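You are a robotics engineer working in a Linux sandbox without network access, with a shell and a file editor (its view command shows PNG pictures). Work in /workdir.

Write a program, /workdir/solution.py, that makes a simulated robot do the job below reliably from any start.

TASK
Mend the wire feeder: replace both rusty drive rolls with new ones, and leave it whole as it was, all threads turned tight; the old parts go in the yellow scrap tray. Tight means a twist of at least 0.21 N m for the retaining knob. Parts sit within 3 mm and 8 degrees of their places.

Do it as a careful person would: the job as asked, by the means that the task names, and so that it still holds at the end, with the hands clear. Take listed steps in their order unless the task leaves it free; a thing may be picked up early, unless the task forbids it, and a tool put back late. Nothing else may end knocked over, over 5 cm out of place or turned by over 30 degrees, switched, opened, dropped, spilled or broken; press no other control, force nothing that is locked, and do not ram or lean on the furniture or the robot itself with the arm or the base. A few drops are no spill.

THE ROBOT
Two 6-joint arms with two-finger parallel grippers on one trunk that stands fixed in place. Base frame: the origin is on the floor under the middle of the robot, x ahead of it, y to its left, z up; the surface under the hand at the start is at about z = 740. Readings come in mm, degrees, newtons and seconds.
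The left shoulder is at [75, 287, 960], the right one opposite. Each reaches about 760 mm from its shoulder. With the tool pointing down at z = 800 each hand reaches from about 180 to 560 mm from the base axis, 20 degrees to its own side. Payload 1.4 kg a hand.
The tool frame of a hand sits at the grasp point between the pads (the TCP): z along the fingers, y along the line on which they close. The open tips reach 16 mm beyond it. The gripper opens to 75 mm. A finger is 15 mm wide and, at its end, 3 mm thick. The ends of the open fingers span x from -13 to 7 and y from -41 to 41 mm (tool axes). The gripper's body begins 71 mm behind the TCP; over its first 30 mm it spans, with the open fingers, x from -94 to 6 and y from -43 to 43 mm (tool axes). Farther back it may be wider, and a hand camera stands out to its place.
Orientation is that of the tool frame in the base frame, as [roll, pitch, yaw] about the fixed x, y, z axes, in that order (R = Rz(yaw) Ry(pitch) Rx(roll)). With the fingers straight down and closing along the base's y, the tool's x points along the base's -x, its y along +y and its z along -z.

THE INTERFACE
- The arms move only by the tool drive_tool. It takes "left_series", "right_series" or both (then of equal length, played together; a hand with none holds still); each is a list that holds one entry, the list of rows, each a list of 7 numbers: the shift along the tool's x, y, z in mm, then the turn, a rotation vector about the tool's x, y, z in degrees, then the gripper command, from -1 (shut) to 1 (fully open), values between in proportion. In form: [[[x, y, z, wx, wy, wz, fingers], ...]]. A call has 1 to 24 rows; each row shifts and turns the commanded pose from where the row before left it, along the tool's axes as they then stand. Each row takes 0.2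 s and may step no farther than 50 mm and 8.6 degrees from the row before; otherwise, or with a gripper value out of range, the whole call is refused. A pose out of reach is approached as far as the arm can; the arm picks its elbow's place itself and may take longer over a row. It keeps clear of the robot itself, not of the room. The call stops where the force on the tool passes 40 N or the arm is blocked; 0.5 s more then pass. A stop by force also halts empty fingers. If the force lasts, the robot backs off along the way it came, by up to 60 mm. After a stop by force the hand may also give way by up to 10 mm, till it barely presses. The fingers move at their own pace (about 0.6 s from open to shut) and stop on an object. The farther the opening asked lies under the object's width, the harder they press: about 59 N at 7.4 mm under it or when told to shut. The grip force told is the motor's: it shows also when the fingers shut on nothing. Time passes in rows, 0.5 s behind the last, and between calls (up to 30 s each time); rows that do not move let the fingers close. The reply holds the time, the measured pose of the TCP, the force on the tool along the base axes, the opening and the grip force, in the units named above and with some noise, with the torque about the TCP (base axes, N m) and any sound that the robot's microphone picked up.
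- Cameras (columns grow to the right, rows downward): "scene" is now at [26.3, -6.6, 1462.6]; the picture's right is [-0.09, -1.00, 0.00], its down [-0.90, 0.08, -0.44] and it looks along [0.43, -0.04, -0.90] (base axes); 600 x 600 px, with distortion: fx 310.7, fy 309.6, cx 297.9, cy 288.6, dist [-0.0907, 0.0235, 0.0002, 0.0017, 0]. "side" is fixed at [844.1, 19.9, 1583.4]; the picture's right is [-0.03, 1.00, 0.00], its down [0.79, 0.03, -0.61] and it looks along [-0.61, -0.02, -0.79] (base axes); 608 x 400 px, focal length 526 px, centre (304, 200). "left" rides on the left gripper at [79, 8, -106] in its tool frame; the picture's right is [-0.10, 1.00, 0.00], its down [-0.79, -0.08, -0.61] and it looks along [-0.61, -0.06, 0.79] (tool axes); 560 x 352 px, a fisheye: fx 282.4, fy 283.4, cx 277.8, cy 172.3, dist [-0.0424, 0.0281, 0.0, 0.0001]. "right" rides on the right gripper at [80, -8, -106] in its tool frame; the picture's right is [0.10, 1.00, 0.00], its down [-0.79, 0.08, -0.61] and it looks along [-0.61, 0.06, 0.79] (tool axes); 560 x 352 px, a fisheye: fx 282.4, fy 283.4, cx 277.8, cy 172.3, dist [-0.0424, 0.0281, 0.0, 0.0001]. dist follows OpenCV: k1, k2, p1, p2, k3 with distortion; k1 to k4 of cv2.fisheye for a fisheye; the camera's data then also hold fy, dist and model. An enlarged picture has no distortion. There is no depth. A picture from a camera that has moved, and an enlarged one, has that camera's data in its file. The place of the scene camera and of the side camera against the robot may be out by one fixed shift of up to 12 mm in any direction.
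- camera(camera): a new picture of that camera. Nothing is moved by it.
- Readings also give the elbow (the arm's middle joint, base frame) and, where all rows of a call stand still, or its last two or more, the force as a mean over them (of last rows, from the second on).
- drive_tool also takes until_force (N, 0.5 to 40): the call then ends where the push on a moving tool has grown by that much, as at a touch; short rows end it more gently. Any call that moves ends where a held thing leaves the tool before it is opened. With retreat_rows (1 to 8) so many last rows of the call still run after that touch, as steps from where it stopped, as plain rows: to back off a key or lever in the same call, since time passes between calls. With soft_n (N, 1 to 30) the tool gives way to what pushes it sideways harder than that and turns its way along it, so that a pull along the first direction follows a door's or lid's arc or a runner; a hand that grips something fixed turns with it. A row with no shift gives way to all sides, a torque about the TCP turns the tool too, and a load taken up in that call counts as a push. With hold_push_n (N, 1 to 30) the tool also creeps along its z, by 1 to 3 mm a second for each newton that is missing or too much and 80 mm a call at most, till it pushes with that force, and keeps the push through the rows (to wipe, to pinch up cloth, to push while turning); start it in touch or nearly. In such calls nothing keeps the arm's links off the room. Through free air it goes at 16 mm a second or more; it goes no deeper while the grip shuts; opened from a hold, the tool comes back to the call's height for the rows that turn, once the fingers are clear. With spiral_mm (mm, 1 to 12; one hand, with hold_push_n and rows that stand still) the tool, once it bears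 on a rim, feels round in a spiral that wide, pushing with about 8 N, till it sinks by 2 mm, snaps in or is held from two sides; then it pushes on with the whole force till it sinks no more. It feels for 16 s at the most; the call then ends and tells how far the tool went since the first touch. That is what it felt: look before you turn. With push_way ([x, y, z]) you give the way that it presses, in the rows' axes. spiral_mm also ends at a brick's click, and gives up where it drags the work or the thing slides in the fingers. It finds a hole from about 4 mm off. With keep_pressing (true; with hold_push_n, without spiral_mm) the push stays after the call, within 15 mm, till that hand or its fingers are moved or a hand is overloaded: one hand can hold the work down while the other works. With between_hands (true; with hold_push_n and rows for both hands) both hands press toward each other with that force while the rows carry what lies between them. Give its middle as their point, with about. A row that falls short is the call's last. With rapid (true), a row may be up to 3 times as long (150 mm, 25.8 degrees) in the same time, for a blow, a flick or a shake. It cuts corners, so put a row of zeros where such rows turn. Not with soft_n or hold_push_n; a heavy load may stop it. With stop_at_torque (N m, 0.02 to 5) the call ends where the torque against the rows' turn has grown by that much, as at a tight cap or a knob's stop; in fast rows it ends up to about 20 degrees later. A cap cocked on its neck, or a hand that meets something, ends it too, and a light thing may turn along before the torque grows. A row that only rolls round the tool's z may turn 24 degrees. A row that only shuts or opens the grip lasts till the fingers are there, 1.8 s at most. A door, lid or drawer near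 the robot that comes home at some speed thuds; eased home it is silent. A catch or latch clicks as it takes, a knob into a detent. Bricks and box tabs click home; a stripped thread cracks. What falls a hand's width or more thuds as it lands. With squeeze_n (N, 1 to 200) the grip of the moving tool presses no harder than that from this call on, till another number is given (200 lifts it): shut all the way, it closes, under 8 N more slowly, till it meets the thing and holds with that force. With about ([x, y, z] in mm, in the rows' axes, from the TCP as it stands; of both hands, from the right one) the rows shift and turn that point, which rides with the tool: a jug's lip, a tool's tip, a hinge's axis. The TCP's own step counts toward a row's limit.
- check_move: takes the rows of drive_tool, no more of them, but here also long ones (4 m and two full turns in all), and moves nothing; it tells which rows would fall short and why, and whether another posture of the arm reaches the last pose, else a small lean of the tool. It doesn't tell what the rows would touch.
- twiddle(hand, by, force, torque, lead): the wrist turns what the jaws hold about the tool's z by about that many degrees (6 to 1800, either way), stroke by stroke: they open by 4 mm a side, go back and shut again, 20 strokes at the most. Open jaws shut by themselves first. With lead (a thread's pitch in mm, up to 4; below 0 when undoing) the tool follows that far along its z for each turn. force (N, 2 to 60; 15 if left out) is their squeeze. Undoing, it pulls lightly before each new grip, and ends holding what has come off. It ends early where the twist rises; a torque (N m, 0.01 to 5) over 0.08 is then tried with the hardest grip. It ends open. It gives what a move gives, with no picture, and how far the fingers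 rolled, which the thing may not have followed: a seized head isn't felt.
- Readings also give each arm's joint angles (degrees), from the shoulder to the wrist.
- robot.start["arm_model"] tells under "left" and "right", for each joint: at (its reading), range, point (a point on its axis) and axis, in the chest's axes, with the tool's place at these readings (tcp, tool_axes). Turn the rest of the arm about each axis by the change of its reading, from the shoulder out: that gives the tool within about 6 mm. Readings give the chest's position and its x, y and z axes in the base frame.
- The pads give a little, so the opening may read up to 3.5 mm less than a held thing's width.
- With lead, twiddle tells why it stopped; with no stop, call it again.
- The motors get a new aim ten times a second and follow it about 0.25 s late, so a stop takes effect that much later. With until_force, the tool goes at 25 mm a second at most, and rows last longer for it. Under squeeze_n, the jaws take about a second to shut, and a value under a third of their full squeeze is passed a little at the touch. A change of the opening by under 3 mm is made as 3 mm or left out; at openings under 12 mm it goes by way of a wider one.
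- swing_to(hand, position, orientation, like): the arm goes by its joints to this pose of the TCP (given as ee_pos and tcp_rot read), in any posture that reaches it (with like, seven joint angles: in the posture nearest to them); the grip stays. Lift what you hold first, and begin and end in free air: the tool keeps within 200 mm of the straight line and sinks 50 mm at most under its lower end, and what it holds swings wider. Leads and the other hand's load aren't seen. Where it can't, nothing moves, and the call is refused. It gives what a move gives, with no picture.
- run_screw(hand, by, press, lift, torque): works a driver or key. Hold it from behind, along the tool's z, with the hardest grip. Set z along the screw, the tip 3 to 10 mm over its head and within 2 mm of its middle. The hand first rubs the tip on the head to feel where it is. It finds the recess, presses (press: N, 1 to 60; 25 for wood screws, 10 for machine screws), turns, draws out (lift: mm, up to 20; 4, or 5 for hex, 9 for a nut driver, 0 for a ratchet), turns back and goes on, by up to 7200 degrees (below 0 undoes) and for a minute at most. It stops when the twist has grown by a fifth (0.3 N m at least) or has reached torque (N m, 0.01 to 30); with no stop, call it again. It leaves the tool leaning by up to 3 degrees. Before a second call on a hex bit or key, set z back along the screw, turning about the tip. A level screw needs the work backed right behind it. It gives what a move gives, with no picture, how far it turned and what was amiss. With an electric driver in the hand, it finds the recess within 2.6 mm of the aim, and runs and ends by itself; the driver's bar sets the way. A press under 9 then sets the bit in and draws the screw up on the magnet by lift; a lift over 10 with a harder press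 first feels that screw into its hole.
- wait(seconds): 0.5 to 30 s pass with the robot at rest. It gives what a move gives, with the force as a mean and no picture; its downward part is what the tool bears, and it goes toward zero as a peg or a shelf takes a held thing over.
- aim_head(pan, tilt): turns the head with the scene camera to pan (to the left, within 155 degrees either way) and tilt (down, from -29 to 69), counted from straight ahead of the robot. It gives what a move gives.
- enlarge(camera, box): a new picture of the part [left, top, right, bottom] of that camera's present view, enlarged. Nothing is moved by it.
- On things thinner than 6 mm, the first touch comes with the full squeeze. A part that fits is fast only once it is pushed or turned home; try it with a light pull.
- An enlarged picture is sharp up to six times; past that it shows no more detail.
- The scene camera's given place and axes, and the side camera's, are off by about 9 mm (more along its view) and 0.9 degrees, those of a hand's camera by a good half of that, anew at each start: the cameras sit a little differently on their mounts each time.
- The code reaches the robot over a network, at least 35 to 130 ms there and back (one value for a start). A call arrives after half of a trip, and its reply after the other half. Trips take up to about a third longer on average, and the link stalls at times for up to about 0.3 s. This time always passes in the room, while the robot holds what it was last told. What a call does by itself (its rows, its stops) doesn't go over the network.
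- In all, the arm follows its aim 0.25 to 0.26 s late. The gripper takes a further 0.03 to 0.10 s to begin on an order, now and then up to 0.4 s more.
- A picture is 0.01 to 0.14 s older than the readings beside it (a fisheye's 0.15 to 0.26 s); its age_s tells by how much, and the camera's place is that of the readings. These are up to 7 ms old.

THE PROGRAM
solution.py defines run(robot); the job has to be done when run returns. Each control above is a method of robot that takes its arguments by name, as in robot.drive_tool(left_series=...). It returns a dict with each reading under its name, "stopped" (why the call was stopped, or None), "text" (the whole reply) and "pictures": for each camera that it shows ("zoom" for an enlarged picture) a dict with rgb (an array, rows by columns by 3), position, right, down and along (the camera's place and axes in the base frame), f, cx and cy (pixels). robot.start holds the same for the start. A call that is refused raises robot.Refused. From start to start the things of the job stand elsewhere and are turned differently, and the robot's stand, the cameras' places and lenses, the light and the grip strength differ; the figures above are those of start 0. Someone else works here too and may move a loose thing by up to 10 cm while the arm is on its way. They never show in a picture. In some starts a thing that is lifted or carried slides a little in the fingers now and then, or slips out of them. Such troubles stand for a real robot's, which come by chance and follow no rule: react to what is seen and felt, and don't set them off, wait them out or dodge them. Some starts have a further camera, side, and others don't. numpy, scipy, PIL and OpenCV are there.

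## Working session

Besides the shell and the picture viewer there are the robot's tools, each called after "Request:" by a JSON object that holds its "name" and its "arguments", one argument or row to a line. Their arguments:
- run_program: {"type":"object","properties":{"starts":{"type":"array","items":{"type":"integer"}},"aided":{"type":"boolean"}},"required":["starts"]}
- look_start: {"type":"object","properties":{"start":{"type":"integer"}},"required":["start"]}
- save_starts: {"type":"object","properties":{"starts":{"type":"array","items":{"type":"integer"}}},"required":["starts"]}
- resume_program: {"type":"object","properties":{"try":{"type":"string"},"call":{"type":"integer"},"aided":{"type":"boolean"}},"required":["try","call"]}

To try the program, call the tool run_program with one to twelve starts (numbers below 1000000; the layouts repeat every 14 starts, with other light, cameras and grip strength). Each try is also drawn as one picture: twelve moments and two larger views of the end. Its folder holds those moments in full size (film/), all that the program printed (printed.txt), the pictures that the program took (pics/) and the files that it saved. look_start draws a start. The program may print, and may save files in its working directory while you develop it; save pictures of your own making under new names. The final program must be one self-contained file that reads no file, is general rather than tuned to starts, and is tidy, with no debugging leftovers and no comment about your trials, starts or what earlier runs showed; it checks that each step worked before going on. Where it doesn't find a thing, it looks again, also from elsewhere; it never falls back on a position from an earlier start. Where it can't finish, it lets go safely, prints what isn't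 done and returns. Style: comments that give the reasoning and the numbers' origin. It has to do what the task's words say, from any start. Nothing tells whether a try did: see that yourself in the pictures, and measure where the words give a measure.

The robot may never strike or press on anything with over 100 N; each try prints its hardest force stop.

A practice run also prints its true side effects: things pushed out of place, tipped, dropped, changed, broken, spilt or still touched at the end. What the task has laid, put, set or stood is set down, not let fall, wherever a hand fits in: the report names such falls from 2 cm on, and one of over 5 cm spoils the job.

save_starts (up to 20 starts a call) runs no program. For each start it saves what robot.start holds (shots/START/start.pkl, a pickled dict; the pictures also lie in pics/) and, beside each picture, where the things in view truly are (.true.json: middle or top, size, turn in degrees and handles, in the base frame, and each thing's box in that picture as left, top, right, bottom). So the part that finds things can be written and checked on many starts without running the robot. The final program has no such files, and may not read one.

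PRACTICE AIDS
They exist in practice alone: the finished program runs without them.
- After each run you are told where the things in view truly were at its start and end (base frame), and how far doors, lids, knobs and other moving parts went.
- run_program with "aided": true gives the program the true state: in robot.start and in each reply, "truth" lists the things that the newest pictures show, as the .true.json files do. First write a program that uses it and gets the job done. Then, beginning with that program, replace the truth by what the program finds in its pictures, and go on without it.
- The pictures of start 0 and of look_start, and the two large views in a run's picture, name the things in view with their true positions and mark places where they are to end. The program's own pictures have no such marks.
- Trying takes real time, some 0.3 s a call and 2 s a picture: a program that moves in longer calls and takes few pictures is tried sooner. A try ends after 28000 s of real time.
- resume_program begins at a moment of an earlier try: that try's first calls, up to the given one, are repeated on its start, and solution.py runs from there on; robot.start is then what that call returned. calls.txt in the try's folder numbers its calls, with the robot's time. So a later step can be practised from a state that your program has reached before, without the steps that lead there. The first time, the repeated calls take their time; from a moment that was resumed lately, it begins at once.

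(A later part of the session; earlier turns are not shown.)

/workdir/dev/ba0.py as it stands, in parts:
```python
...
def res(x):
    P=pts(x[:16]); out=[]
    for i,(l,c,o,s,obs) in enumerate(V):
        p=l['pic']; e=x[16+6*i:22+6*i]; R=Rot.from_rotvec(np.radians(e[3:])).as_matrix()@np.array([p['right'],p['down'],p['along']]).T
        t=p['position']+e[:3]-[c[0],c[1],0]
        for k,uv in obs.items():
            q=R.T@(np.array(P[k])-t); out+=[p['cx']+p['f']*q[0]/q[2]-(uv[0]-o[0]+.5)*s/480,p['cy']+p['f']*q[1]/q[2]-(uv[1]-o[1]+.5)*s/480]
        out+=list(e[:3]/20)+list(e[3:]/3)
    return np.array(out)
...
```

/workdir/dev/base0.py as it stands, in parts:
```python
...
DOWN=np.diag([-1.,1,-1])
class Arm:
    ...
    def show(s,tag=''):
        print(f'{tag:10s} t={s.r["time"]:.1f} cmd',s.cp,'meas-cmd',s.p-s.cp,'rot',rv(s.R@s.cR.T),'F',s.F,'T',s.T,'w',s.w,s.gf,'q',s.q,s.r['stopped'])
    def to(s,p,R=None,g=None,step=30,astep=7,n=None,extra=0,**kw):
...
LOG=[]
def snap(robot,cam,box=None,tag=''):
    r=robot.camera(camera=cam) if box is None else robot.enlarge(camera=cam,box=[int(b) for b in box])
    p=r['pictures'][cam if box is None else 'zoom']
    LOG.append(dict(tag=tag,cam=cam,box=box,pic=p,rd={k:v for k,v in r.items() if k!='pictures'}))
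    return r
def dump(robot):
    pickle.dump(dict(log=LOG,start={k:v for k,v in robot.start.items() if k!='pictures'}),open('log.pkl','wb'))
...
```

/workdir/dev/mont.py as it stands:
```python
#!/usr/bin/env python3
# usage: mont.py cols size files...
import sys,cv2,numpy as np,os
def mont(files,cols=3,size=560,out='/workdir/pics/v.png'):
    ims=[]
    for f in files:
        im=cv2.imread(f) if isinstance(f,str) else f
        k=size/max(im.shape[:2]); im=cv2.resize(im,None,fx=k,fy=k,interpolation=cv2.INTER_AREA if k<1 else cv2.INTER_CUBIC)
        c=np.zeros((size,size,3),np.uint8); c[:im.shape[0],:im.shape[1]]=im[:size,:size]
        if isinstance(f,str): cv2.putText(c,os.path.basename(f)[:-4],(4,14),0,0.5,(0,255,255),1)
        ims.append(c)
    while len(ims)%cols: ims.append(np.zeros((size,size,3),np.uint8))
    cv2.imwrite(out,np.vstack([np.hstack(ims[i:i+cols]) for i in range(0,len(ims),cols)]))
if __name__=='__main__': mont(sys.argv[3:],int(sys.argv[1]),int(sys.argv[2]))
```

View /workdir/pics/v.png

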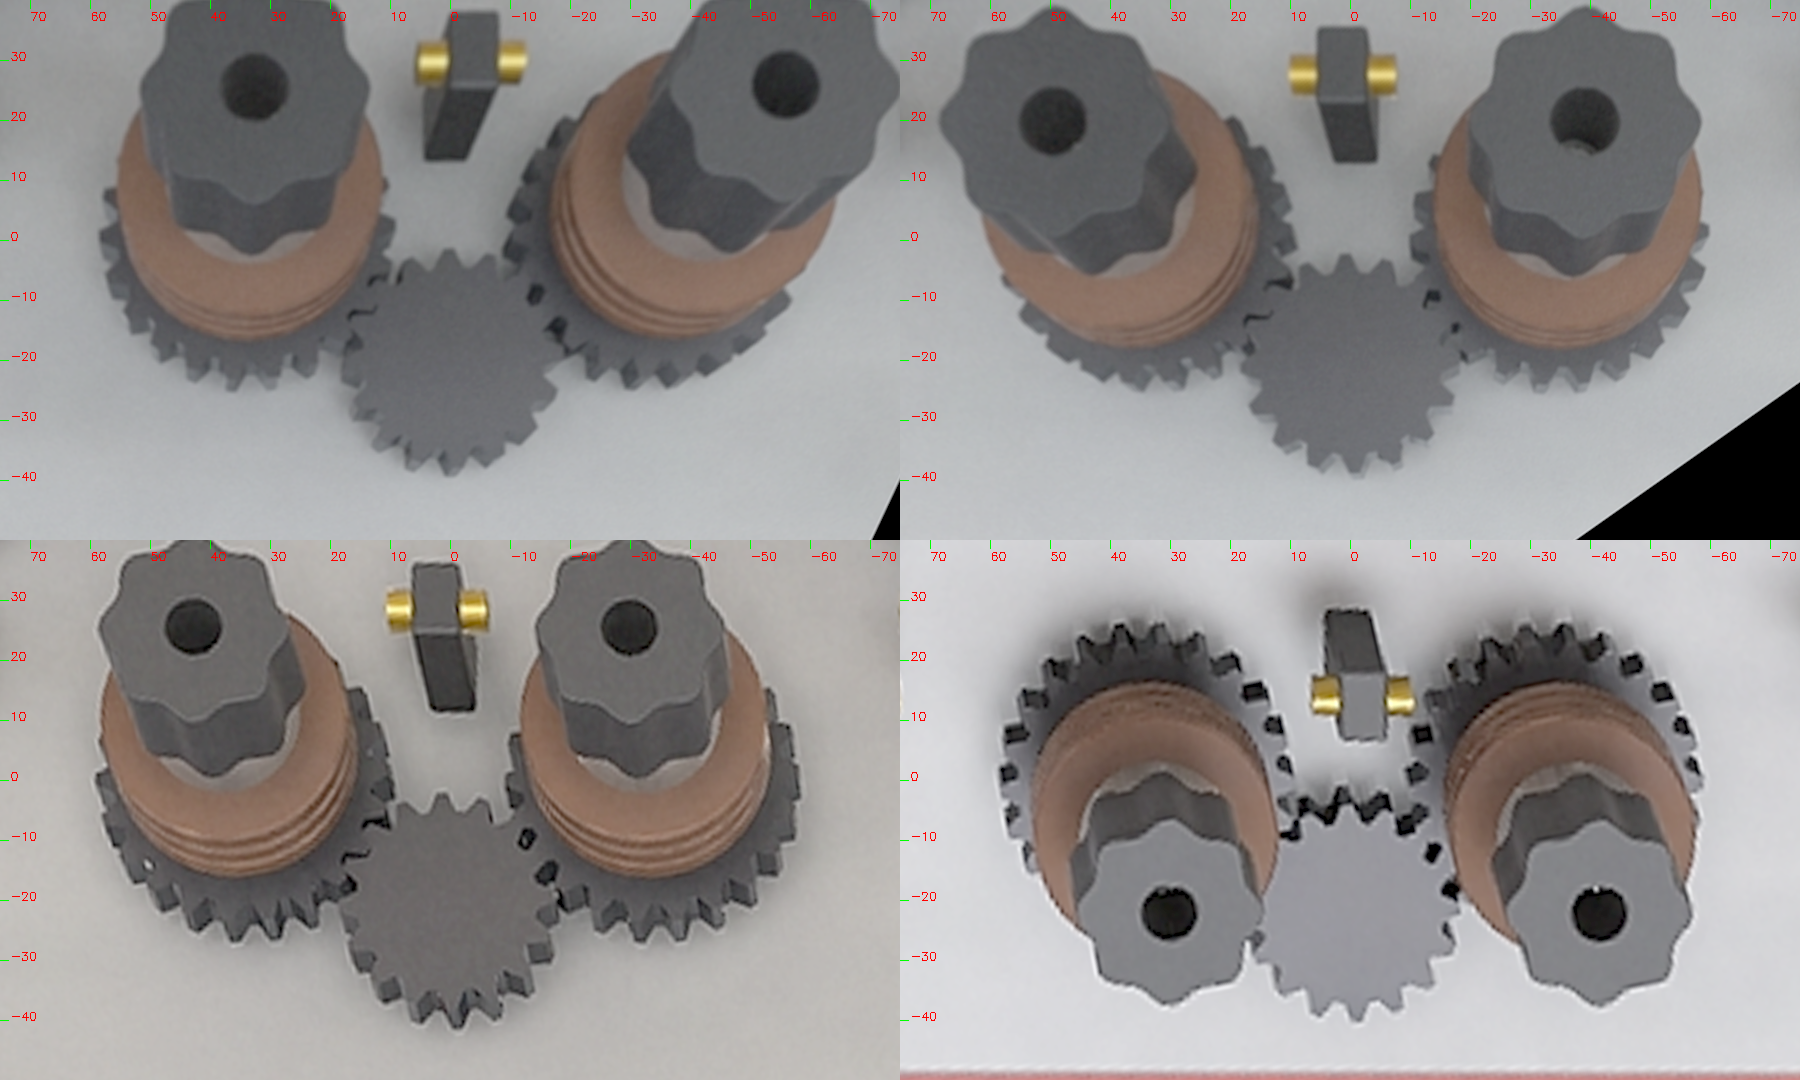

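```bash
cd /workdir; cat > dev/trk.py <<'EOF'
import numpy as np, cv2
from scipy.spatial.transform import Rotation as Rot
np.set_printoptions(precision=2,suppress=True,linewidth=200)
def Rv(v): return Rot.from_rotvec(np.radians(v)).as_matrix()
def rv(R): return np.degrees(Rot.from_matrix(R).as_rotvec())
def Rz(d): return Rv([0,0,d])
def pose(R=np.eye(3),p=(0,0,0)):
    T=np.eye(4); T[:3,:3]=R; T[:3,3]=p; return T
inv=np.linalg.inv
def app(T,P): return np.asarray(P,float)@T[:3,:3].T+T[:3,3]
class View:
    def __init__(s,pic):
        s.rgb=np.asarray(pic['rgb']); s.f=pic['f']; s.c=np.array([pic['cx'],pic['cy']])-0.5
        U,_,Vt=np.linalg.svd(np.array([pic['right'],pic['down'],pic['along']],float).T)
        s.T=pose(U@Vt,pic['position']); im=cv2.GaussianBlur(s.rgb.astype(np.float32),(0,0),0.8)
        s.ch=[im[...,1],im[...,0]-im[...,1],im[...,0]]; s.h,s.w=im.shape[:2]
    def px(s,Q): return s.c+s.f*Q[...,:2]/np.maximum(Q[...,2:],1)
def circle(x,y,r,n=48):
    a=np.arange(n)*2*np.pi/n; return np.c_[x+r*np.cos(a),y+r*np.sin(a)]
def rect(x0,x1,y0,y1): return np.array([[x0,y0],[x1,y0],[x1,y1],[x0,y1]],float)
def gear(x,y,n,r0,r1,w0,w1,ph):
    a=np.radians(ph)+2*np.pi/n*(np.arange(n)[:,None]+np.array([-w0,-w1,w1,w0])/2).ravel(); r=np.tile([r0,r1,r1,r0],n)
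    return np.c_[x+r*np.cos(a),y+r*np.sin(a)]
DARK,RED,PLATE,STEEL,RUST,OTHER=1,2,3,4,5,6
M0=dict(pF=-51.6,pB=95,py=104.2,pz=797,pz0=793,pinx=-21.5,pr0=15.7,pr1=18.7,pw0=.6,pw1=.3,pph=0,gz0=798,gz1=805,gr0=22,gr1=25,gw0=.6,gw1=.3,gphL=7.5,gphR=7.5,
  cx0=15,cx1=26,cy=3.7,cz=822,sx0=14,sx1=27,sy0=87,sy1=101,vx=49,vy=88,vr=4.5,vz=811,ix=77.5,iy=51.3,iz=821.6,rr=20,rz=823,hr=4.1,kz=847)
def feeder(m,rolls=(RUST,RUST),knobs=(1,1)):
    P=[(rect(-60,100,-122,122),740,m['pz0'],RED),(rect(m['pF'],m['pB'],-m['py'],m['py']),m['pz0'],m['pz'],PLATE),
       (gear(m['pinx'],0,18,m['pr0'],m['pr1'],m['pw0'],m['pw1'],m['pph']),m['gz0'],m['gz1'],DARK),(rect(m['cx0'],m['cx1'],-m['cy'],m['cy']),m['pz'],m['cz'],DARK),
       (rect(18,23,-8.5,8.5),814,m['cz']-1,OTHER)]
    for k,g in enumerate((1,-1)):
        P+=[(gear(0,34*g,24,m['gr0'],m['gr1'],m['gw0'],m['gw1'],m['gph'+'LR'[k]]),m['gz0'],m['gz1'],DARK),
            (rect(m['sx0'],m['sx1'],*sorted([g*m['sy0'],g*m['sy1']])),m['pz'],m['cz'],DARK),(rect(18,23,*sorted([g*79,g*109])),814,m['cz']-1,OTHER),
            (circle(m['vx'],g*m['vy'],9,8),m['pz'],m['vz']-3,PLATE),(circle(m['vx'],g*m['vy'],m['vr'],12),m['vz']-3,m['vz'],DARK),(circle(m['ix'],g*m['iy'],16.5),800,m['iz'],OTHER)]
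        if rolls[k]: P+=[(circle(0,34*g,m['rr']),811,m['rz'],rolls[k])]
        if knobs[k]: P+=[(circle(0,34*g,15.5),823,m['kz'],OTHER)]
    return P
def fingers(w):
    out=[]
    for g in (1,-1):
        out.append(np.array([(x,g*(w/2+y),z) for x0,x1,y1,z in ((-13,9,5,18),(-30,14,16,-20)) for x in (x0,x1) for y in (-2,y1)]))
        out.append(np.array([(x,g*(w/2+y),z) for x0,x1,y1,z in ((-30,14,16,-20),(-70,16,36,-72)) for x in (x0,x1) for y in (-2,y1)]))
    return out
def labels(view,T,parts,hulls=()):
    "T: model -> camera"
    lab=np.zeros((view.h,view.w),np.uint8); eye=inv(T)[:3,3]
    q=lambda P:np.clip(view.px(P)*8,-1e6,1e6).round().astype(np.int32)
    for poly,z0,z1,mat in sorted(parts,key=lambda p:(p[2],-np.linalg.norm(p[0].mean(0)-eye[:2]))):
        lo,hi=(q(app(T,np.c_[poly,np.full(len(poly),z)])) for z in (z0,z1))
        for quad in np.stack([lo,np.roll(lo,-1,0),np.roll(hi,-1,0),hi],1): cv2.fillConvexPoly(lab,quad,mat,shift=3)
        cv2.fillPoly(lab,[hi],mat,shift=3)
    for H in hulls: cv2.fillConvexPoly(lab,cv2.convexHull(q(H)),OTHER,shift=3)
    return lab
def outline(parts,eye,counts=None):
    "points, tangents (outside is to the right seen from above), material"
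    P=[];D=[];M=[];C=[]
    for i,(poly,z0,z1,mat) in enumerate(parts):
        if mat==OTHER or mat==RED: C.append(None); continue
        d=np.roll(poly,-1,0)-poly
        if counts is None:
            face=(d[:,1]*(eye[0]-poly[:,0])-d[:,0]*(eye[1]-poly[:,1]))>0; n=np.maximum(1,np.round(np.linalg.norm(d,axis=1)/2.5)).astype(int)
        else: face,n=counts[i]
        C.append((face,n))
        k=np.repeat(np.arange(len(poly)),n); t=np.concatenate([(np.arange(j)+.5)/j for j in n])
        P.append(np.c_[poly[k]+t[:,None]*d[k],np.where(face[k],z0,z1)]); D.append(np.c_[d[k],np.zeros(len(k))]); M.append(np.full(len(k),mat))
        if len(poly)==4 and z1-z0>10:
            for j in np.nonzero(face!=np.roll(face,1))[0]:
                zz=np.linspace(z0+2,z1-2,8); P.append(np.c_[np.tile(poly[j],(8,1)),zz]); D.append(np.tile([0,0,-1. if face[j] else 1.],(8,1))); M.append(np.full(8,mat))
    D=np.vstack(D)
    return np.vstack(P),D/np.linalg.norm(D,axis=1)[:,None],np.concatenate(M),C
def normals(view,T,P,D):
    u=view.px(app(T,P)); t=view.px(app(T,P+.1*D))-u; t/=np.maximum(np.linalg.norm(t,axis=1),1e-9)[:,None]
    return u,np.c_[-t[:,1],t[:,0]]
def at(img,u): 
    return cv2.remap(img,u[...,0].astype(np.float32),u[...,1].astype(np.float32),cv2.INTER_LINEAR if img.dtype!=np.uint8 else cv2.INTER_NEAREST,borderMode=cv2.BORDER_REPLICATE)
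def search(view,u,n,chan,sign,R):
    s=np.arange(-R-1.5,R+1.6,.5); g=np.zeros((len(u),len(s)-4),np.float32)
    for c in np.unique(chan):
        k=chan==c; pr=at(view.ch[c],u[k,None]+s[None,:,None]*n[k,None]); g[k]=(pr[:,4:]-pr[:,:-4])/2*sign[k,None]
    s=s[2:-2]; i=1+np.argmax((g*(1-.3*(s/R)**2))[:,1:-1],1); j=np.arange(len(u))
    a,b,c=g[j,i-1],g[j,i],g[j,i+1]; ok=(b>=a-.3)&(b>=c-.3)&(b>2.5)
    return s[i]+.25*np.clip((c-a)/np.maximum(2*b-a-c,1e-6),-2,2),b*ok
# (inside, outside) -> channel, sign of the step going outward
STEP={(DARK,PLATE):(0,1),(PLATE,RED):(1,1),(RUST,PLATE):(1,-1),(RUST,DARK):(1,-1),(DARK,RED):(1,1)}
def matches(view,T,parts,hulls,R):
    P,D,M,C=outline(parts,inv(T)[:3,3]); u,n=normals(view,T,P,D); lab=labels(view,T,parts,hulls)
    li,lo,lo2=(at(lab,(u+k*n)[None])[0] for k in (-1.5,2,3.5))
    chan=np.zeros(len(P),int); sign=np.zeros(len(P))
    for (a,b),(c,s) in STEP.items():
        k=(M==a)&(li==a)&(lo==b)&(lo2==b); chan[k]=c; sign[k]=s
    k=np.nonzero((sign!=0)&(u>4).all(1)&(u<[view.w-5,view.h-5]).all(1))[0]
    d,st=search(view,u[k],n[k],chan[k],sign[k],R)
    return dict(k=k,P=P[k],n=n[k],v=u[k]+d[:,None]*n[k],st=st,C=C,chan=chan[k],M=M[k])
def step(view,T,m,sig,prior=None):
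    for it in range(4):
        Q=app(T,m['P']); c=Q.mean(0); r=((m['v']-view.px(Q))*m['n']).sum(1)
        G=view.f/Q[:,2:]*np.c_[m['n'],-(m['n']*Q[:,:2]).sum(1)/Q[:,2]]
        J=np.c_[G,np.cross(Q-c,G)*np.pi/180]; w=(m['st']>0)/(1+(r/sig)**2)**2
        x=np.linalg.solve(J.T@(w[:,None]*J)+np.diag([.01]*3+[.1]*3)*sig**2,J.T@(w*r))
        T=pose(Rv(x[3:]),c+x[:3]-Rv(x[3:])@c)@T
    return T,r
def coarse(view,T,parts,hulls):
    k=4; sm=cv2.resize(view.rgb.astype(np.float32),None,fx=1/k,fy=1/k,interpolation=cv2.INTER_AREA)
    red=np.clip((sm[...,0]-sm[...,1])/(sm[...,0]+sm[...,1]+10)*2,0,1); lum=sm.max(2); blue=np.clip((sm[...,2]-sm[...,0])/(sm.sum(2)+10)*8,0,1)
    lvl=np.percentile(lum[(red<.15)&(blue<.4)],75); dark=np.clip((.75-lum/lvl)*4,0,1)*(1-red)
    grey=np.clip(1-dark-red-blue,0,1)
    hl=cv2.resize(labels(view,T,[],hulls),None,fx=1/k,fy=1/k,interpolation=cv2.INTER_NEAREST)==0
    pad=24; best=(-1e9,T); c=app(T,[0,0,810])
    F=[cv2.copyMakeBorder(((f-.25)*hl).astype(np.float32),pad,pad,pad,pad,cv2.BORDER_CONSTANT) for f in (dark,red,grey)]
    for sc in (.92,1,1.08):
      for a in (-4,0,4):
        Rr=Rv(a*c/np.linalg.norm(c)); T1=pose(Rr,c*(sc-1))@T
        lab=cv2.resize(labels(view,T1,parts),None,fx=1/k,fy=1/k,interpolation=cv2.INTER_NEAREST)
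        S=sum(w*cv2.matchTemplate(f,(lab==m).astype(np.float32),cv2.TM_CCORR) for f,m,w in zip(F,(DARK,RED,PLATE),(3,1,1)))/np.sqrt((lab>0).sum())
        _,s,_,loc=cv2.minMaxLoc(S)
        if s>best[0]:
            c1=app(T1,[0,0,810]); u=view.px(c1)+k*(np.array(loc)-pad); ray=np.r_[(u-view.c)/view.f,1]
            best=(s,pose(np.eye(3),ray*np.linalg.norm(c1)/np.linalg.norm(ray)-c1)@T1)
    return best[1]
def track(view,T,parts,hulls,Rs=(14,10,7,5,3,2,2)):
    for R in Rs:
        m=matches(view,T,parts,hulls,R); T,r=step(view,T,m,max(R/2.5,.8))
    good=(m['st']>0)&(abs(r)<1)
    return T,m,r,good
def draw(view,T,m,r,k=1):
    im=cv2.resize(view.rgb[...,::-1],None,fx=k,fy=k,interpolation=cv2.INTER_CUBIC).copy()
    for u,e,s in zip(view.px(app(T,m['P'])),r,m['st']):
        cv2.circle(im,tuple(((u+.5)*k*8-4).round().astype(int)),8,(0,255,0) if abs(e)<1 and s>0 else (255,0,255),-1,cv2.LINE_AA,3)
    return im
EOF
cat > dev/t1.py <<'EOF'
import sys; sys.path.insert(0,'dev')
from trk import *; from mont import mont; import pickle,time
D=[];ims=[]
for run,c in (('004_start10',(395,100)),('004_start0',(395,0)),('004_start7',(345,-50))):
    for l in pickle.load(open(f'runs/{run}/log.pkl','rb'))['log']:
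        if l['tag']=='fing': continue
        v=View(l['pic']); Tf=pose(p=[*c,0]); T0=inv(v.T)@Tf; H=[]
        if l['tag']=='pose': H=[app(inv(v.T)@pose(l['arm'][1],l['arm'][0]),h) for h in fingers(75)]
        t=time.time(); parts=feeder(M0); T=coarse(v,T0,parts,H); t1=time.time()-t
        try: T,m,r,good=track(v,T,parts,H)
        except Exception as e: print('fail',e); continue
        C=Tf@inv(T); print(run,l['tag'],len(r),good.mean().round(2),C[:3,3]-v.T[:3,3],rv(C[:3,:3]@v.T[:3,:3].T),round(t1,2),round(time.time()-t,2))
        ims.append(draw(v,T,m,r)); D.append((l,c,T,H,good.mean()))
pickle.dump(D,open('/tmp/D.pkl','wb'))
mont([ims[i] for i in (1,4,6,9,10,11)],3,600)
EOF
python3 dev/t1.py
```

```text
004_start10 pose 387 0.51 [-4.04 -4.26 -2.09] [0.98 0.61 1.85] 0.06 0.1
004_start10 pose 322 0.51 [-12.48  -7.51  -6.07] [ 1.93 -2.    2.05] 0.05 0.1
004_start10 pose 319 0.49 [-12.04  -0.11  -7.46] [ 0.38 -2.01  1.7 ] 0.05 0.1
004_start10 pose 298 0.61 [-3.19 -5.   -2.17] [1.25 0.76 1.63] 0.06 0.1
004_start10 pose 305 0.51 [  2.04 -11.82  -6.65] [2.26 0.96 1.65] 0.06 0.1
004_start10 pose 335 0.61 [-6.52  5.01 -3.72] [0.31 0.53 1.89] 0.06 0.1
004_start10 pose 340 0.53 [-9.04 10.55 -3.21] [ 0.76 -0.81  2.  ] 0.06 0.1
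004_start10 pose 356 0.55 [-5.15 -3.58 -4.14] [0.59 0.97 1.52] 0.06 0.1
004_start10 pose 277 0.53 [-9.02  1.65 -5.71] [0.57 0.51 2.05] 0.06 0.1
004_start10 pose 359 0.58 [-5.51  0.86 -8.39] [0.16 0.16 1.21] 0.06 0.1
004_start10 scene 490 0.63 [ 6.95 -2.61  3.89] [-0.26  1.61  0.81] 0.06 0.1
004_start10 side 531 0.71 [-4.97  1.03 -6.81] [ 0.04 -0.83  0.32] 0.05 0.09
004_start0 pose 411 0.55 [ 7.37 -4.55 -1.19] [1.01 1.25 0.84] 0.06 0.1
004_start0 pose 314 0.53 [-1.15 -6.35 -5.42] [ 1.95 -1.24  1.01] 0.06 0.1
004_start0 pose 339 0.52 [-6.55 -1.17 -8.75] [ 1.04 -3.6   1.11] 0.06 0.11
004_start0 pose 303 0.5 [ 7.26 -1.17 -2.34] [0.88 1.04 0.91] 0.06 0.1
004_start0 pose 273 0.49 [ 4.93  3.25 -2.98] [-0.11 -0.19  0.15] 0.06 0.1
004_start0 pose 275 0.65 [ 2.38  0.01 -3.28] [0.3  1.46 1.01] 0.06 0.1
004_start0 pose 327 0.54 [-1.9   4.08 -2.88] [1.46 0.78 1.16] 0.06 0.1
004_start0 pose 297 0.52 [ 5.76  0.15 -0.88] [0.55 1.88 0.53] 0.06 0.11
004_start0 pose 315 0.57 [ 1.49  0.48 -2.79] [0.59 1.78 0.5 ] 0.06 0.11
004_start0 pose 320 0.33 [19.37  8.75 10.82] [ 0.04  5.97 -0.75] 0.06 0.11
004_start0 scene 492 0.62 [21.71 -9.75 -1.21] [0.04 0.76 0.97] 0.06 0.11
004_start0 side 525 0.71 [-4.88 -8.93 -2.14] [-0.14 -1.15 -0.18] 0.05 0.1
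004_start7 pose 421 0.53 [ 7.91 -7.86 -6.17] [-3.08  1.47 -0.29] 0.06 0.1
004_start7 pose 344 0.49 [ -1.06 -11.25 -10.67] [-2.35 -1.22 -0.23] 0.06 0.12
004_start7 pose 319 0.49 [-2.07 -2.64 -8.47] [-3.77 -0.57 -0.21] 0.06 0.11
004_start7 pose 301 0.6 [ 8.76 -7.71 -5.64] [-3.16  1.68 -0.18] 0.06 0.11
004_start7 pose 341 0.44 [ 6.85 -7.49 -3.97] [-3.32  0.44 -0.86] 0.06 0.11
004_start7 pose 334 0.56 [  3.92  -3.71 -12.17] [-3.64  1.7  -0.02] 0.06 0.11
004_start7 pose 354 0.6 [ 8.99 -3.5  -2.53] [-3.39  0.5  -0.25] 0.06 0.11
004_start7 pose 292 0.49 [  7.69 -10.12  -6.04] [-2.9   2.04 -0.73] 0.06 0.11
004_start7 pose 290 0.44 [ 6.14 -6.06 -5.21] [-3.33  1.08 -1.1 ] 0.06 0.11
004_start7 pose 339 0.55 [  8.52 -12.13  -8.43] [-3.43  1.01 -0.72] 0.06 0.11
004_start7 scene 499 0.59 [ 6.82 13.62  2.14] [-0.46 -0.01 -0.07] 0.06 0.11
004_start7 side 389 0.57 [ 4.83 14.07  3.12] [-0.18  0.05 -0.02] 0.05 0.1
```

View /workdir/pics/v.png

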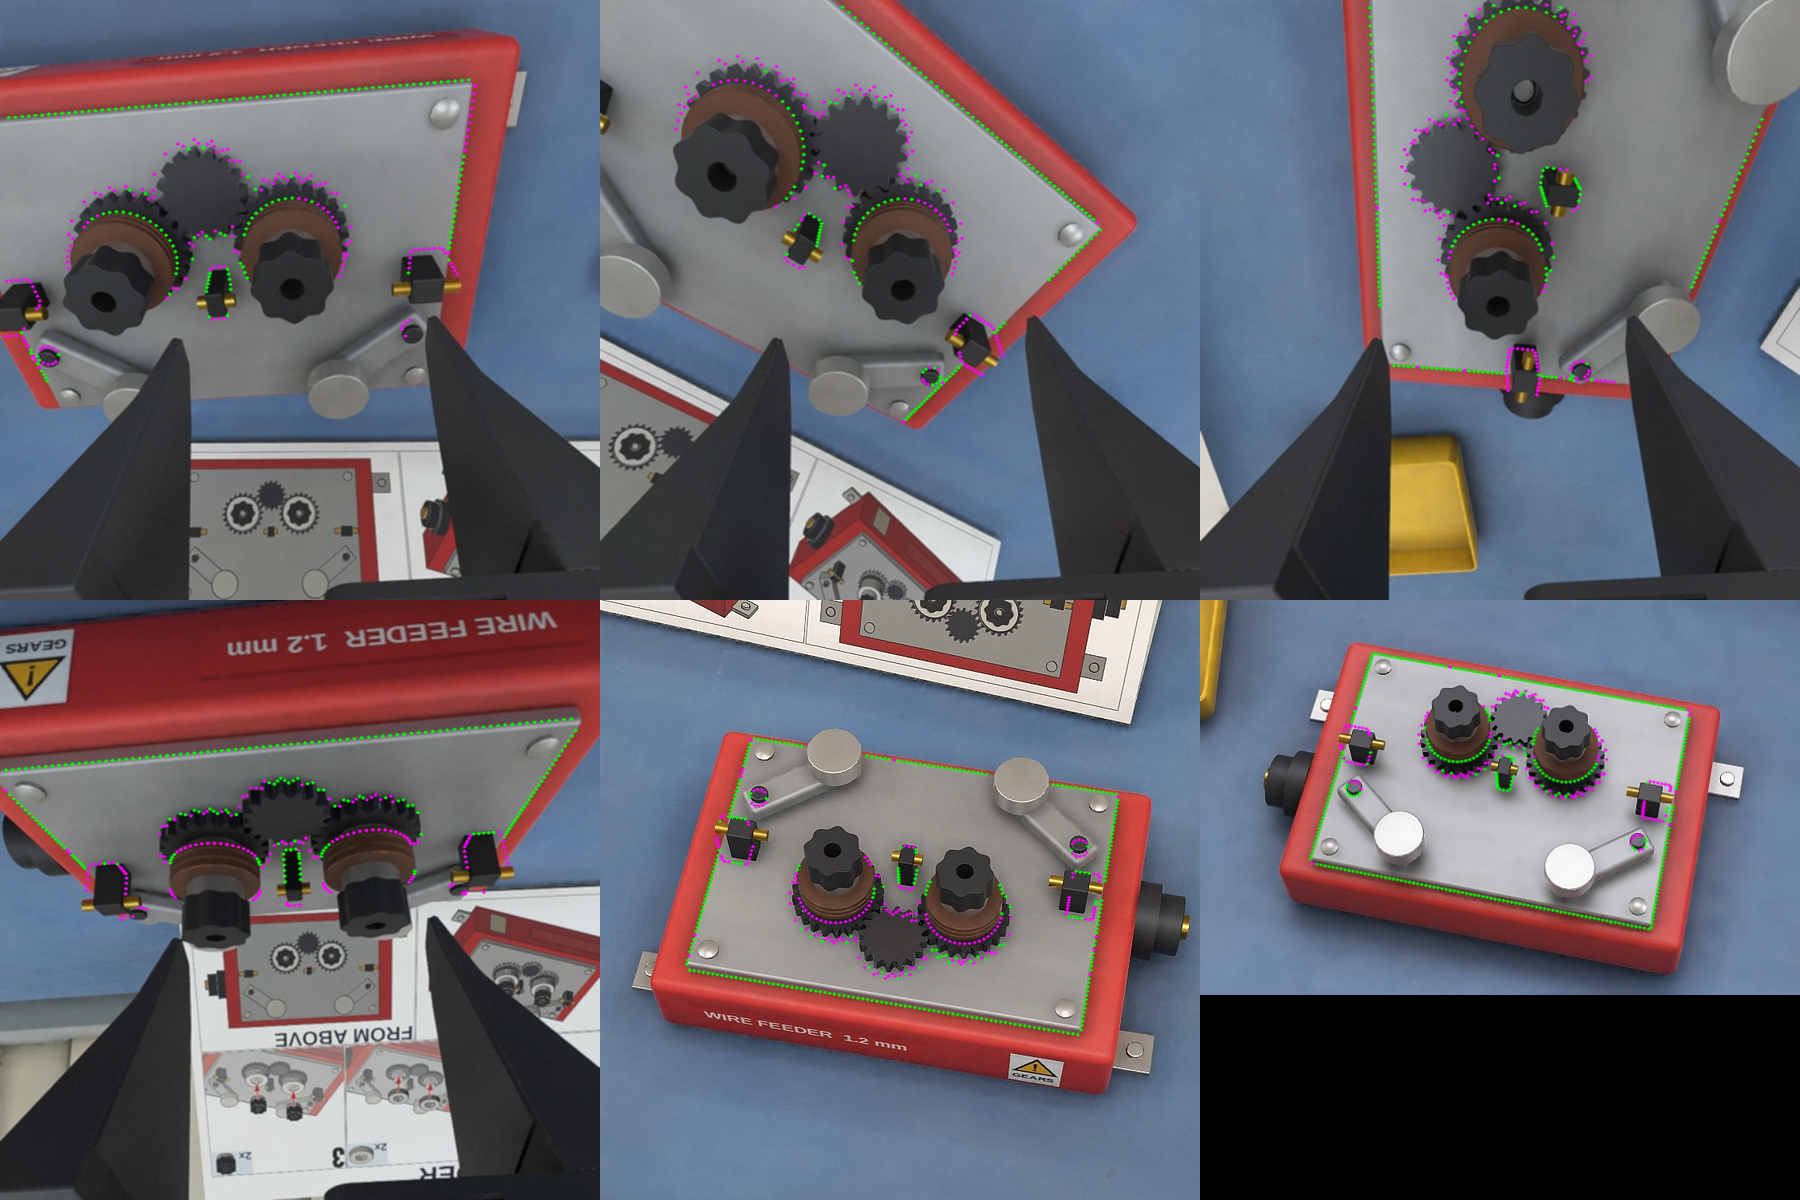

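```bash
cd /workdir; python3 - <<'EOF'
s=open('dev/trk.py').read()
s=s.replace("DARK,RED,PLATE,STEEL,RUST,OTHER=1,2,3,4,5,6","DARK,RED,PLATE,STEEL,RUST,OTHER,HOLE,KNOB=1,2,3,4,5,6,7,8")
s=s.replace("823,m['kz'],OTHER)]","823,m['kz'],KNOB),(circle(0,34*g,m['hr'],24),m['kz'],m['kz']+.01,HOLE)]")
s=s.replace("if mat==OTHER or mat==RED:","if mat in (OTHER,RED,KNOB):")
s=s.replace("(DARK,RED):(1,1)}","(HOLE,KNOB):(0,1)}")
s=s.replace("(circle(m['vx'],g*m['vy'],m['vr'],12),m['vz']-3,m['vz'],DARK)","(circle(m['vx'],g*m['vy'],m['vr'],12),m['vz0'],m['vz'],DARK)").replace("m['pz'],m['vz']-3,PLATE","m['pz'],m['vz0'],OTHER2").replace("vz=811,","vz=811,vz0=809,")
s=s.replace("STEP={","OTHER2=9\nSTEP={(DARK,OTHER2):(0,1),").replace("(OTHER,RED,KNOB)","(OTHER,RED,KNOB,OTHER2)")
open('dev/trk.py','w').write(s)
EOF
cat > dev/ba1.py <<'EOF'
import sys; sys.path.insert(0,'dev')
from trk import *; from mont import mont; import pickle,time
D=[list(d) for d in pickle.load(open('/tmp/D.pkl','rb')) if d[4]>.4]
M=dict(M0); M.update(gz0=800,pz=799,pz0=795,sx0=15,sx1=26,sy0=88,sy1=102,vr=4)
free=[k for k in M if k not in('ix','iy','iz','rr','rz','kz')]
sc={k:(.05 if 'w' in k else 1) for k in free}
for d in D: d.append(View(d[0]['pic']))
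for it,R in enumerate([8,8,6,6,5,4,4,3,3,2,2,2]):
    parts=feeder(M); pert=[feeder({**M,k:M[k]+.01*sc[k]}) for k in free]
    A=np.eye(len(free))*.5; b=np.zeros(len(free)); gs=[]; ims=[]
    for d in D:
        v=d[-1]; T,m,r,good=track(v,d[2],parts,d[3],(R,R)); d[2]=T; gs.append(good.mean()); sig=max(R/2.5,.7)
        eye=inv(T)[:3,3]; u=v.px(app(T,m['P']))
        Jm=np.array([((v.px(app(T,outline(p,eye,m['C'])[0][m['k']]))-u)*m['n']).sum(1)/.01 for p in pert]).T
        Q=app(T,m['P']); G=v.f/Q[:,2:]*np.c_[m['n'],-(m['n']*Q[:,:2]).sum(1)/Q[:,2]]; J=np.c_[G,np.cross(Q-Q.mean(0),G)*np.pi/180]
        w=(m['st']>0)/(1+(r/sig)**2)**2*np.where(m['M']==HOLE,3,1); W=w[:,None]
        K=np.linalg.solve(J.T@(W*J),J.T@(W*Jm)); Jr=Jm-J@K; A+=Jr.T@(W*Jr); b+=Jr.T@(w*r)
        if it==11:
            ims.append(draw(v,T,m,r)); C=pose(p=[*d[1],0])@inv(T); print(d[0]['tag'],len(r),good.mean().round(2),np.std(r[good]).round(2),C[:3,3]-v.T[:3,3],rv(C[:3,:3]@v.T[:3,:3].T))
    x=np.linalg.solve(A,b)
    for k,e in zip(free,x): M[k]+=e*sc[k]
    print(it,np.mean(gs).round(3),abs(x).max().round(2))
print({k:round(float(v),2) for k,v in M.items()})
mont([ims[i] for i in (1,4,6,9,10,11)],3,600)
pickle.dump((M,[d[:-1] for d in D]),open('/tmp/D2.pkl','wb'))
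EOF
python3 dev/ba1.py
```

```text
0 0.516 1.8
1 0.69 2.06
2 0.711 0.91
3 0.731 0.38
4 0.752 0.52
5 0.764 0.88
6 0.775 0.47
7 0.778 0.29
8 0.778 0.15
9 0.767 0.11
10 0.767 0.07
pose 441 0.81 0.27 [-4.27 -3.88  0.47] [0.96 1.01 1.86]
pose 377 0.82 0.31 [-4.08 -3.29  0.82] [0.91 1.16 1.85]
pose 390 0.82 0.32 [-3.98 -3.52 -0.2 ] [1.31 1.05 1.81]
pose 355 0.87 0.31 [-4.8  -4.87 -0.08] [1.22 1.04 1.62]
pose 366 0.75 0.32 [ 0.35 -7.96 -1.14] [0.9  1.02 1.56]
pose 375 0.81 0.3 [-7.78  2.92  0.41] [1.1  0.63 1.92]
pose 382 0.75 0.34 [-5.74  9.01  0.17] [1.37 0.25 1.81]
pose 381 0.74 0.36 [-5.47 -3.74 -2.8 ] [0.61 1.04 1.55]
pose 339 0.81 0.41 [-7.85  1.96 -1.72] [1.02 1.27 1.63]
pose 392 0.41 0.36 [-20.34 -10.71 -31.06] [ 1.78 -7.42  3.45]
scene 498 0.86 0.3 [-0.59 -3.83  7.46] [-0.22  1.37  0.82]
side 589 0.86 0.31 [ 8.54  0.1  -4.23] [ 0.14 -0.14  0.27]
pose 460 0.82 0.3 [ 6.72 -3.65  0.81] [0.89 1.5  0.82]
pose 378 0.77 0.32 [ 6.66 -2.41  0.6 ] [0.92 1.73 0.85]
pose 392 0.78 0.34 [ 8.17 -1.33 -0.61] [1.13 1.71 1.06]
pose 345 0.81 0.37 [ 7.12 -2.07  0.83] [1.12 1.75 0.99]
pose 315 0.72 0.34 [ 9.03 -0.42 -1.14] [0.83 1.29 0.74]
pose 313 0.82 0.32 [ 1.02 -1.32  1.82] [1.11 1.49 1.05]
pose 382 0.72 0.36 [ 0.13  3.24 -0.02] [1.93 1.57 1.13]
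pose 341 0.71 0.38 [ 4.84 -0.28  0.17] [0.79 1.74 0.49]
pose 346 0.74 0.41 [ 0.53 -0.28  1.53] [1.27 2.09 0.43]
scene 500 0.86 0.29 [13.49 -8.61  2.02] [-0.05  0.45  0.93]
side 601 0.8 0.29 [ 9.56 -8.65 -2.02] [-0.15 -0.34 -0.17]
pose 474 0.78 0.3 [ 6.6  -7.33 -4.44] [-3.16  1.55 -0.29]
pose 411 0.78 0.34 [ 7.   -8.   -4.25] [-3.27  1.76 -0.27]
pose 385 0.78 0.32 [ 5.16 -6.   -2.93] [-2.91  2.11 -0.04]
pose 335 0.86 0.3 [ 7.06 -7.41 -3.72] [-3.25  1.89 -0.2 ]
pose 396 0.72 0.33 [ 9.1  -7.47 -1.69] [-3.49  1.14 -0.36]
pose 379 0.8 0.3 [ 2.39 -5.29 -9.29] [-3.06  1.72  0.01]
pose 411 0.79 0.34 [10.85 -4.77 -0.53] [-3.35  1.17 -0.2 ]
pose 329 0.77 0.41 [ 7.32 -9.6  -4.97] [-3.14  2.01 -0.65]
pose 345 0.79 0.35 [ 8.18 -6.85 -3.03] [-3.45  1.75 -0.49]
pose 370 0.39 0.33 [ -5.5   -5.46 -24.76] [-4.66 -5.07 -2.31]
scene 505 0.85 0.34 [-3.56 13.97  4.25] [-0.46 -0.54 -0.06]
side 437 0.67 0.27 [3.77 0.69 4.54] [0.18 0.1  0.06]
11 0.766 0.05
{'pF': -52.94, 'pB': 94.95, 'py': 105.04, 'pz': 796.86, 'pz0': 790.68, 'pinx': -20.84, 'pr0': 16.26, 'pr1': 17.92, 'pw0': 0.6, 'pw1': 0.3, 'pph': 1.77, 'gz0': 798.23, 'gz1': 804.94, 'gr0': 21.63, 'gr1': 24.12, 'gw0': 0.5, 'gw1': 0.18, 'gphL': 9.16, 'gphR': 8.89, 'cx0': 15.12, 'cx1': 26.15, 'cy': 3.81, 'cz': 820.55, 'sx0': 15.31, 'sx1': 26.22, 'sy0': 83.55, 'sy1': 100.96, 'vx': 49.02, 'vy': 88.16, 'vr': 5.04, 'vz': 811.95, 'vz0': 809.82, 'ix': 77.5, 'iy': 51.3, 'iz': 821.6, 'rr': 20.0, 'rz': 823.0, 'hr': 4.35, 'kz': 847.0}
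```

View /workdir/pics/v.png

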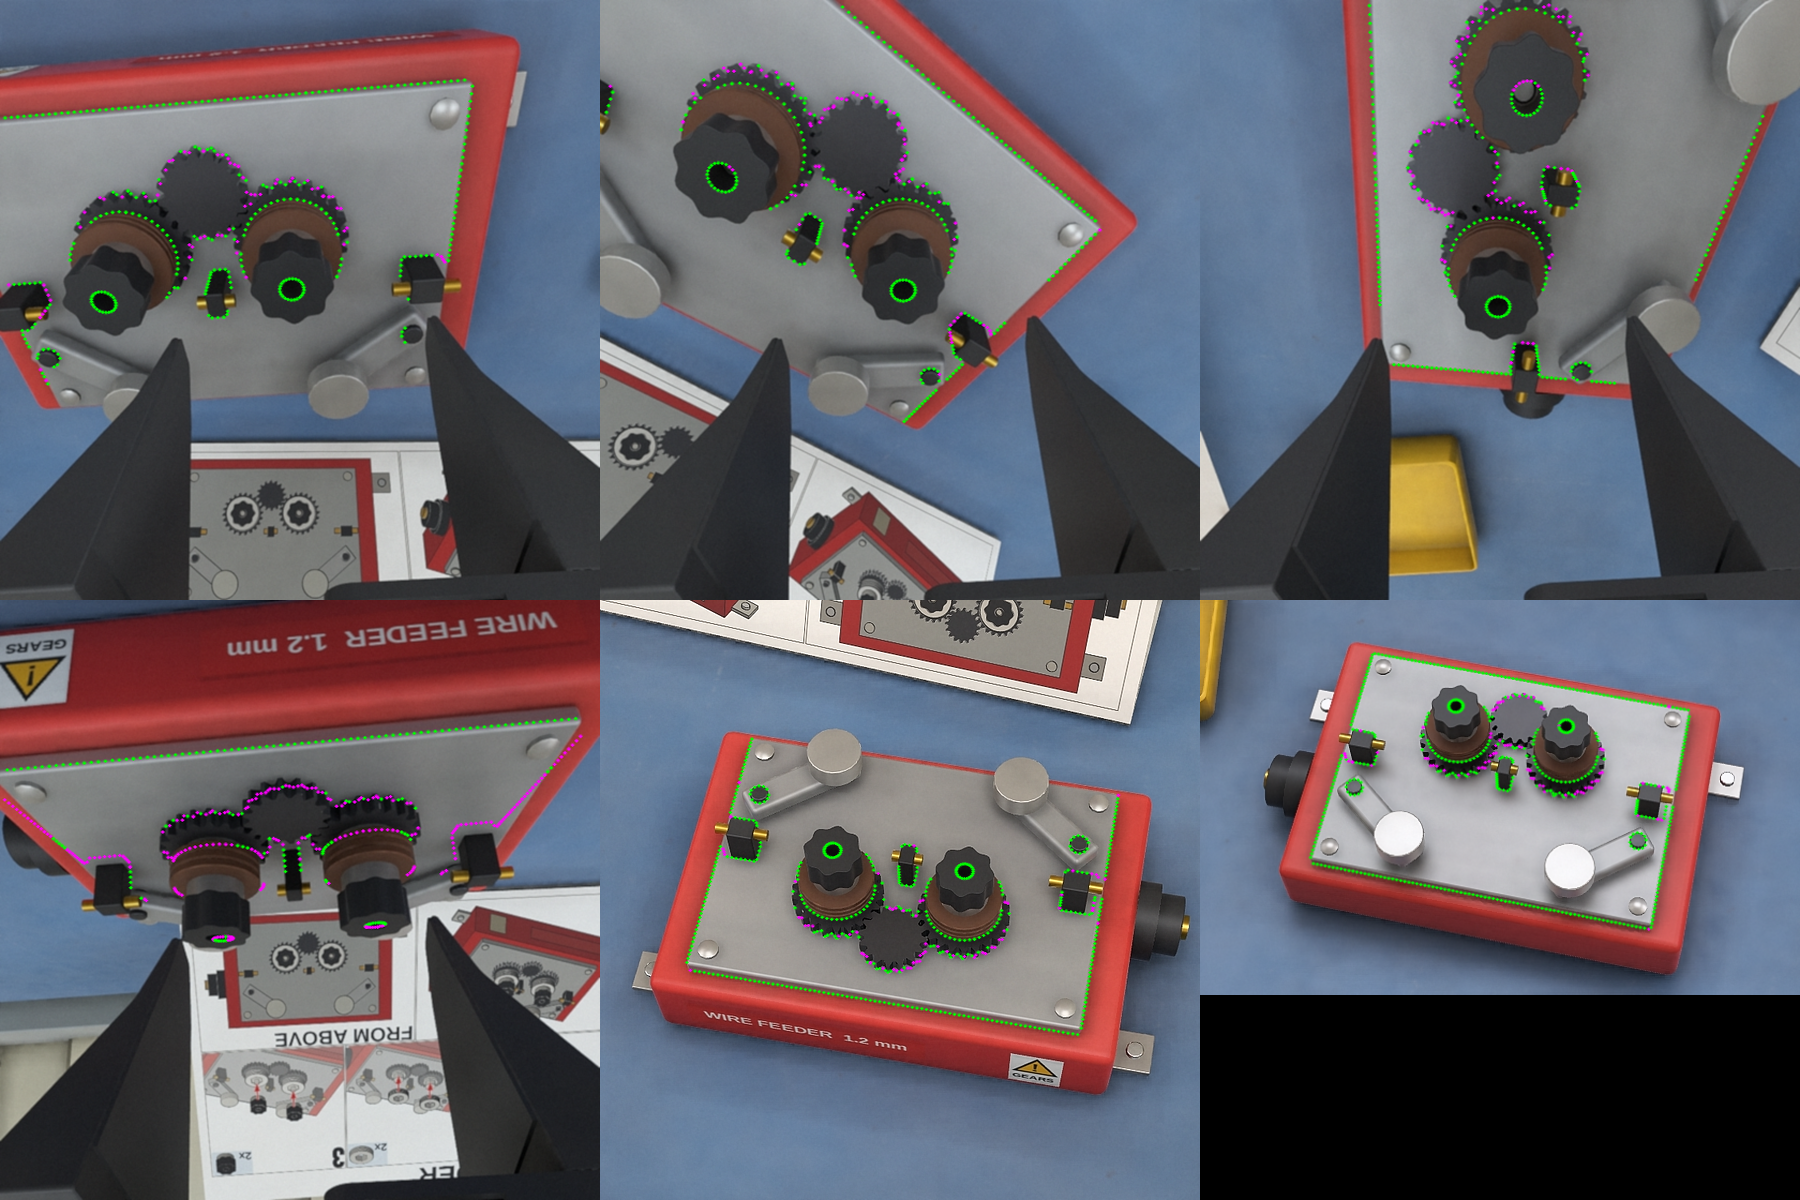

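```bash
cd /workdir; cat dev/base0.py > solution.py; cat >> solution.py <<'EOF'
def zoom_on(robot,cam,P,half,tag):
    p=robot.camera(camera=cam)['pictures'][cam]
    d=np.array(P)-p['position']; q=np.array([d@p['right'],d@p['down'],d@p['along']])
    K=np.array([[p['f'],0,p['cx']],[0,p['fy'],p['cy']],[0,0,1]])
    u,v=cv2.projectPoints(q[None],np.zeros(3),np.zeros(3),K,np.array(p['dist']))[0].ravel()
    return snap(robot,cam,[u-half,v-half,u+half,v+half],tag)
def run(robot):
    L=Arm(robot,'left'); R=Arm(robot,'right')
    for A,sg in ((L,1),(R,-1)):
        A.to([300,sg*330,960],DOWN)
        A.to([300,sg*330,860],Rz(sg*30)@DOWN)
        for g in (1,0.3,-0.3,-1):
            A.to(A.cp,g=g,extra=3); snap(robot,A.side,[180,110,380,310],'fing'+A.side); LOG[-1]['w']=A.w; LOG[-1]['arm']=(A.p,A.R,A.q,A.cp,A.cR)
        snap(robot,A.side,[250,130,310,190],'tip')
        A.to([300,sg*330,960],DOWN,g=1)
    if abs(robot.start['left_ee_pos'][0]-257.8)<3:
        L.to([330,120,1000],Rz(-90)@DOWN,g=0.2)
        L.to([330,60,1040],Rz(-90)@Rv([0,-60,0])@DOWN,extra=2); L.show()
        zoom_on(robot,'scene',L.p-20*L.R[:,2],45,'side')
        L.to([330,60,1040],Rz(-90)@Rv([0,-60,0])@DOWN@Rz(35),extra=2); L.show()
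        zoom_on(robot,'scene',L.p-20*L.R[:,2],45,'side')
        L.to([330,60,1040],Rz(-90)@Rv([0,-60,0])@DOWN@Rz(-35),extra=2); L.show()
        zoom_on(robot,'scene',L.p-20*L.R[:,2],45,'side')
    dump(robot)
EOF
```

```text
(no output)
```

Request:
{"name": "run_program", "arguments": {
  "starts": [9]
}}

```text
start 9: the program ran to its end; ended at 33 s after 34 calls; force stops 0; side effects: none; picture: runs/005_start9/film.png
truly, at the start (base frame, mm): drive roll middle [387.0, 270.0, 746.0], turned 171.0 degrees; drive roll middle [251.0, 384.0, 746.0], turned 38.0 degrees; retaining knob middle [345.0, 134.0, 835.0], turned -90.0 degrees; retaining knob middle [345.0, 66.0, 835.0], turned -90.0 degrees; rusty drive roll middle [345.0, 134.0, 817.0], turned -90.0 degrees; rusty drive roll middle [345.0, 66.0, 817.0], turned -90.0 degrees; feeder scrap top [246.0, -158.0, 744.0], turned -83.0 degrees; yellow scrap tray middle [246.0, -158.0, 755.0], turned -83.0 degrees; wire feeder leaflet middle [582.0, 7.0, 873.0], turned -105.0 degrees
truly, at the end (base frame, mm): drive roll middle [387.0, 270.0, 746.0], turned 171.0 degrees; drive roll middle [251.0, 384.0, 746.0], turned 38.0 degrees; retaining knob middle [345.0, 134.0, 835.0], turned -90.0 degrees; retaining knob middle [345.0, 66.0, 835.0], turned -90.0 degrees; rusty drive roll middle [345.0, 134.0, 817.0], turned -90.0 degrees; rusty drive roll middle [345.0, 66.0, 817.0], turned -90.0 degrees; feeder scrap top [246.0, -158.0, 744.0], turned -83.0 degrees; yellow scrap tray middle [246.0, -158.0, 755.0], turned -83.0 degrees; wire feeder leaflet middle [582.0, 7.0, 873.0], turned -105.0 degrees
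           t=27.7 cmd [ 330.   60. 1040.] meas-cmd [ 1.4 -1.6 -2.4] rot [0.6  0.26 0.17] F [ 0.3 -0.5  0.4] T [ 0.   -0.01 -0.03] w 45.0 0.1 q [ 24.   -3.6   0.  107.9  41.3  38.2 -48.6] None
           t=29.8 cmd [ 330.   60. 1040.] meas-cmd [1.  0.2 0.2] rot [0.1  0.59 0.53] F [2.1 1.1 0.8] T [0.   0.02 0.02] w 45.0 0.0 q [ 24.9  -9.7   0.  114.7  38.9  38.5 -81.3] None
           t=32.9 cmd [ 330.   60. 1040.] meas-cmd [-0.9  0.  -1.2] rot [ 0.34 -0.51 -0.19] F [-1.2  0.1 -0.1] T [ 0.   -0.01 -0.01] w 45.0 0.0 q [ 21.3   0.9   0.  104.4  42.8  36.6 -17.7] None
```

```bash
cd /workdir/runs; ../dev/mont.py 3 600 $(ls 005_start9/pics/*zoom.png | sed -n '1p;3p;5p;11p;12p;13p')
```

```text
(no output)
```

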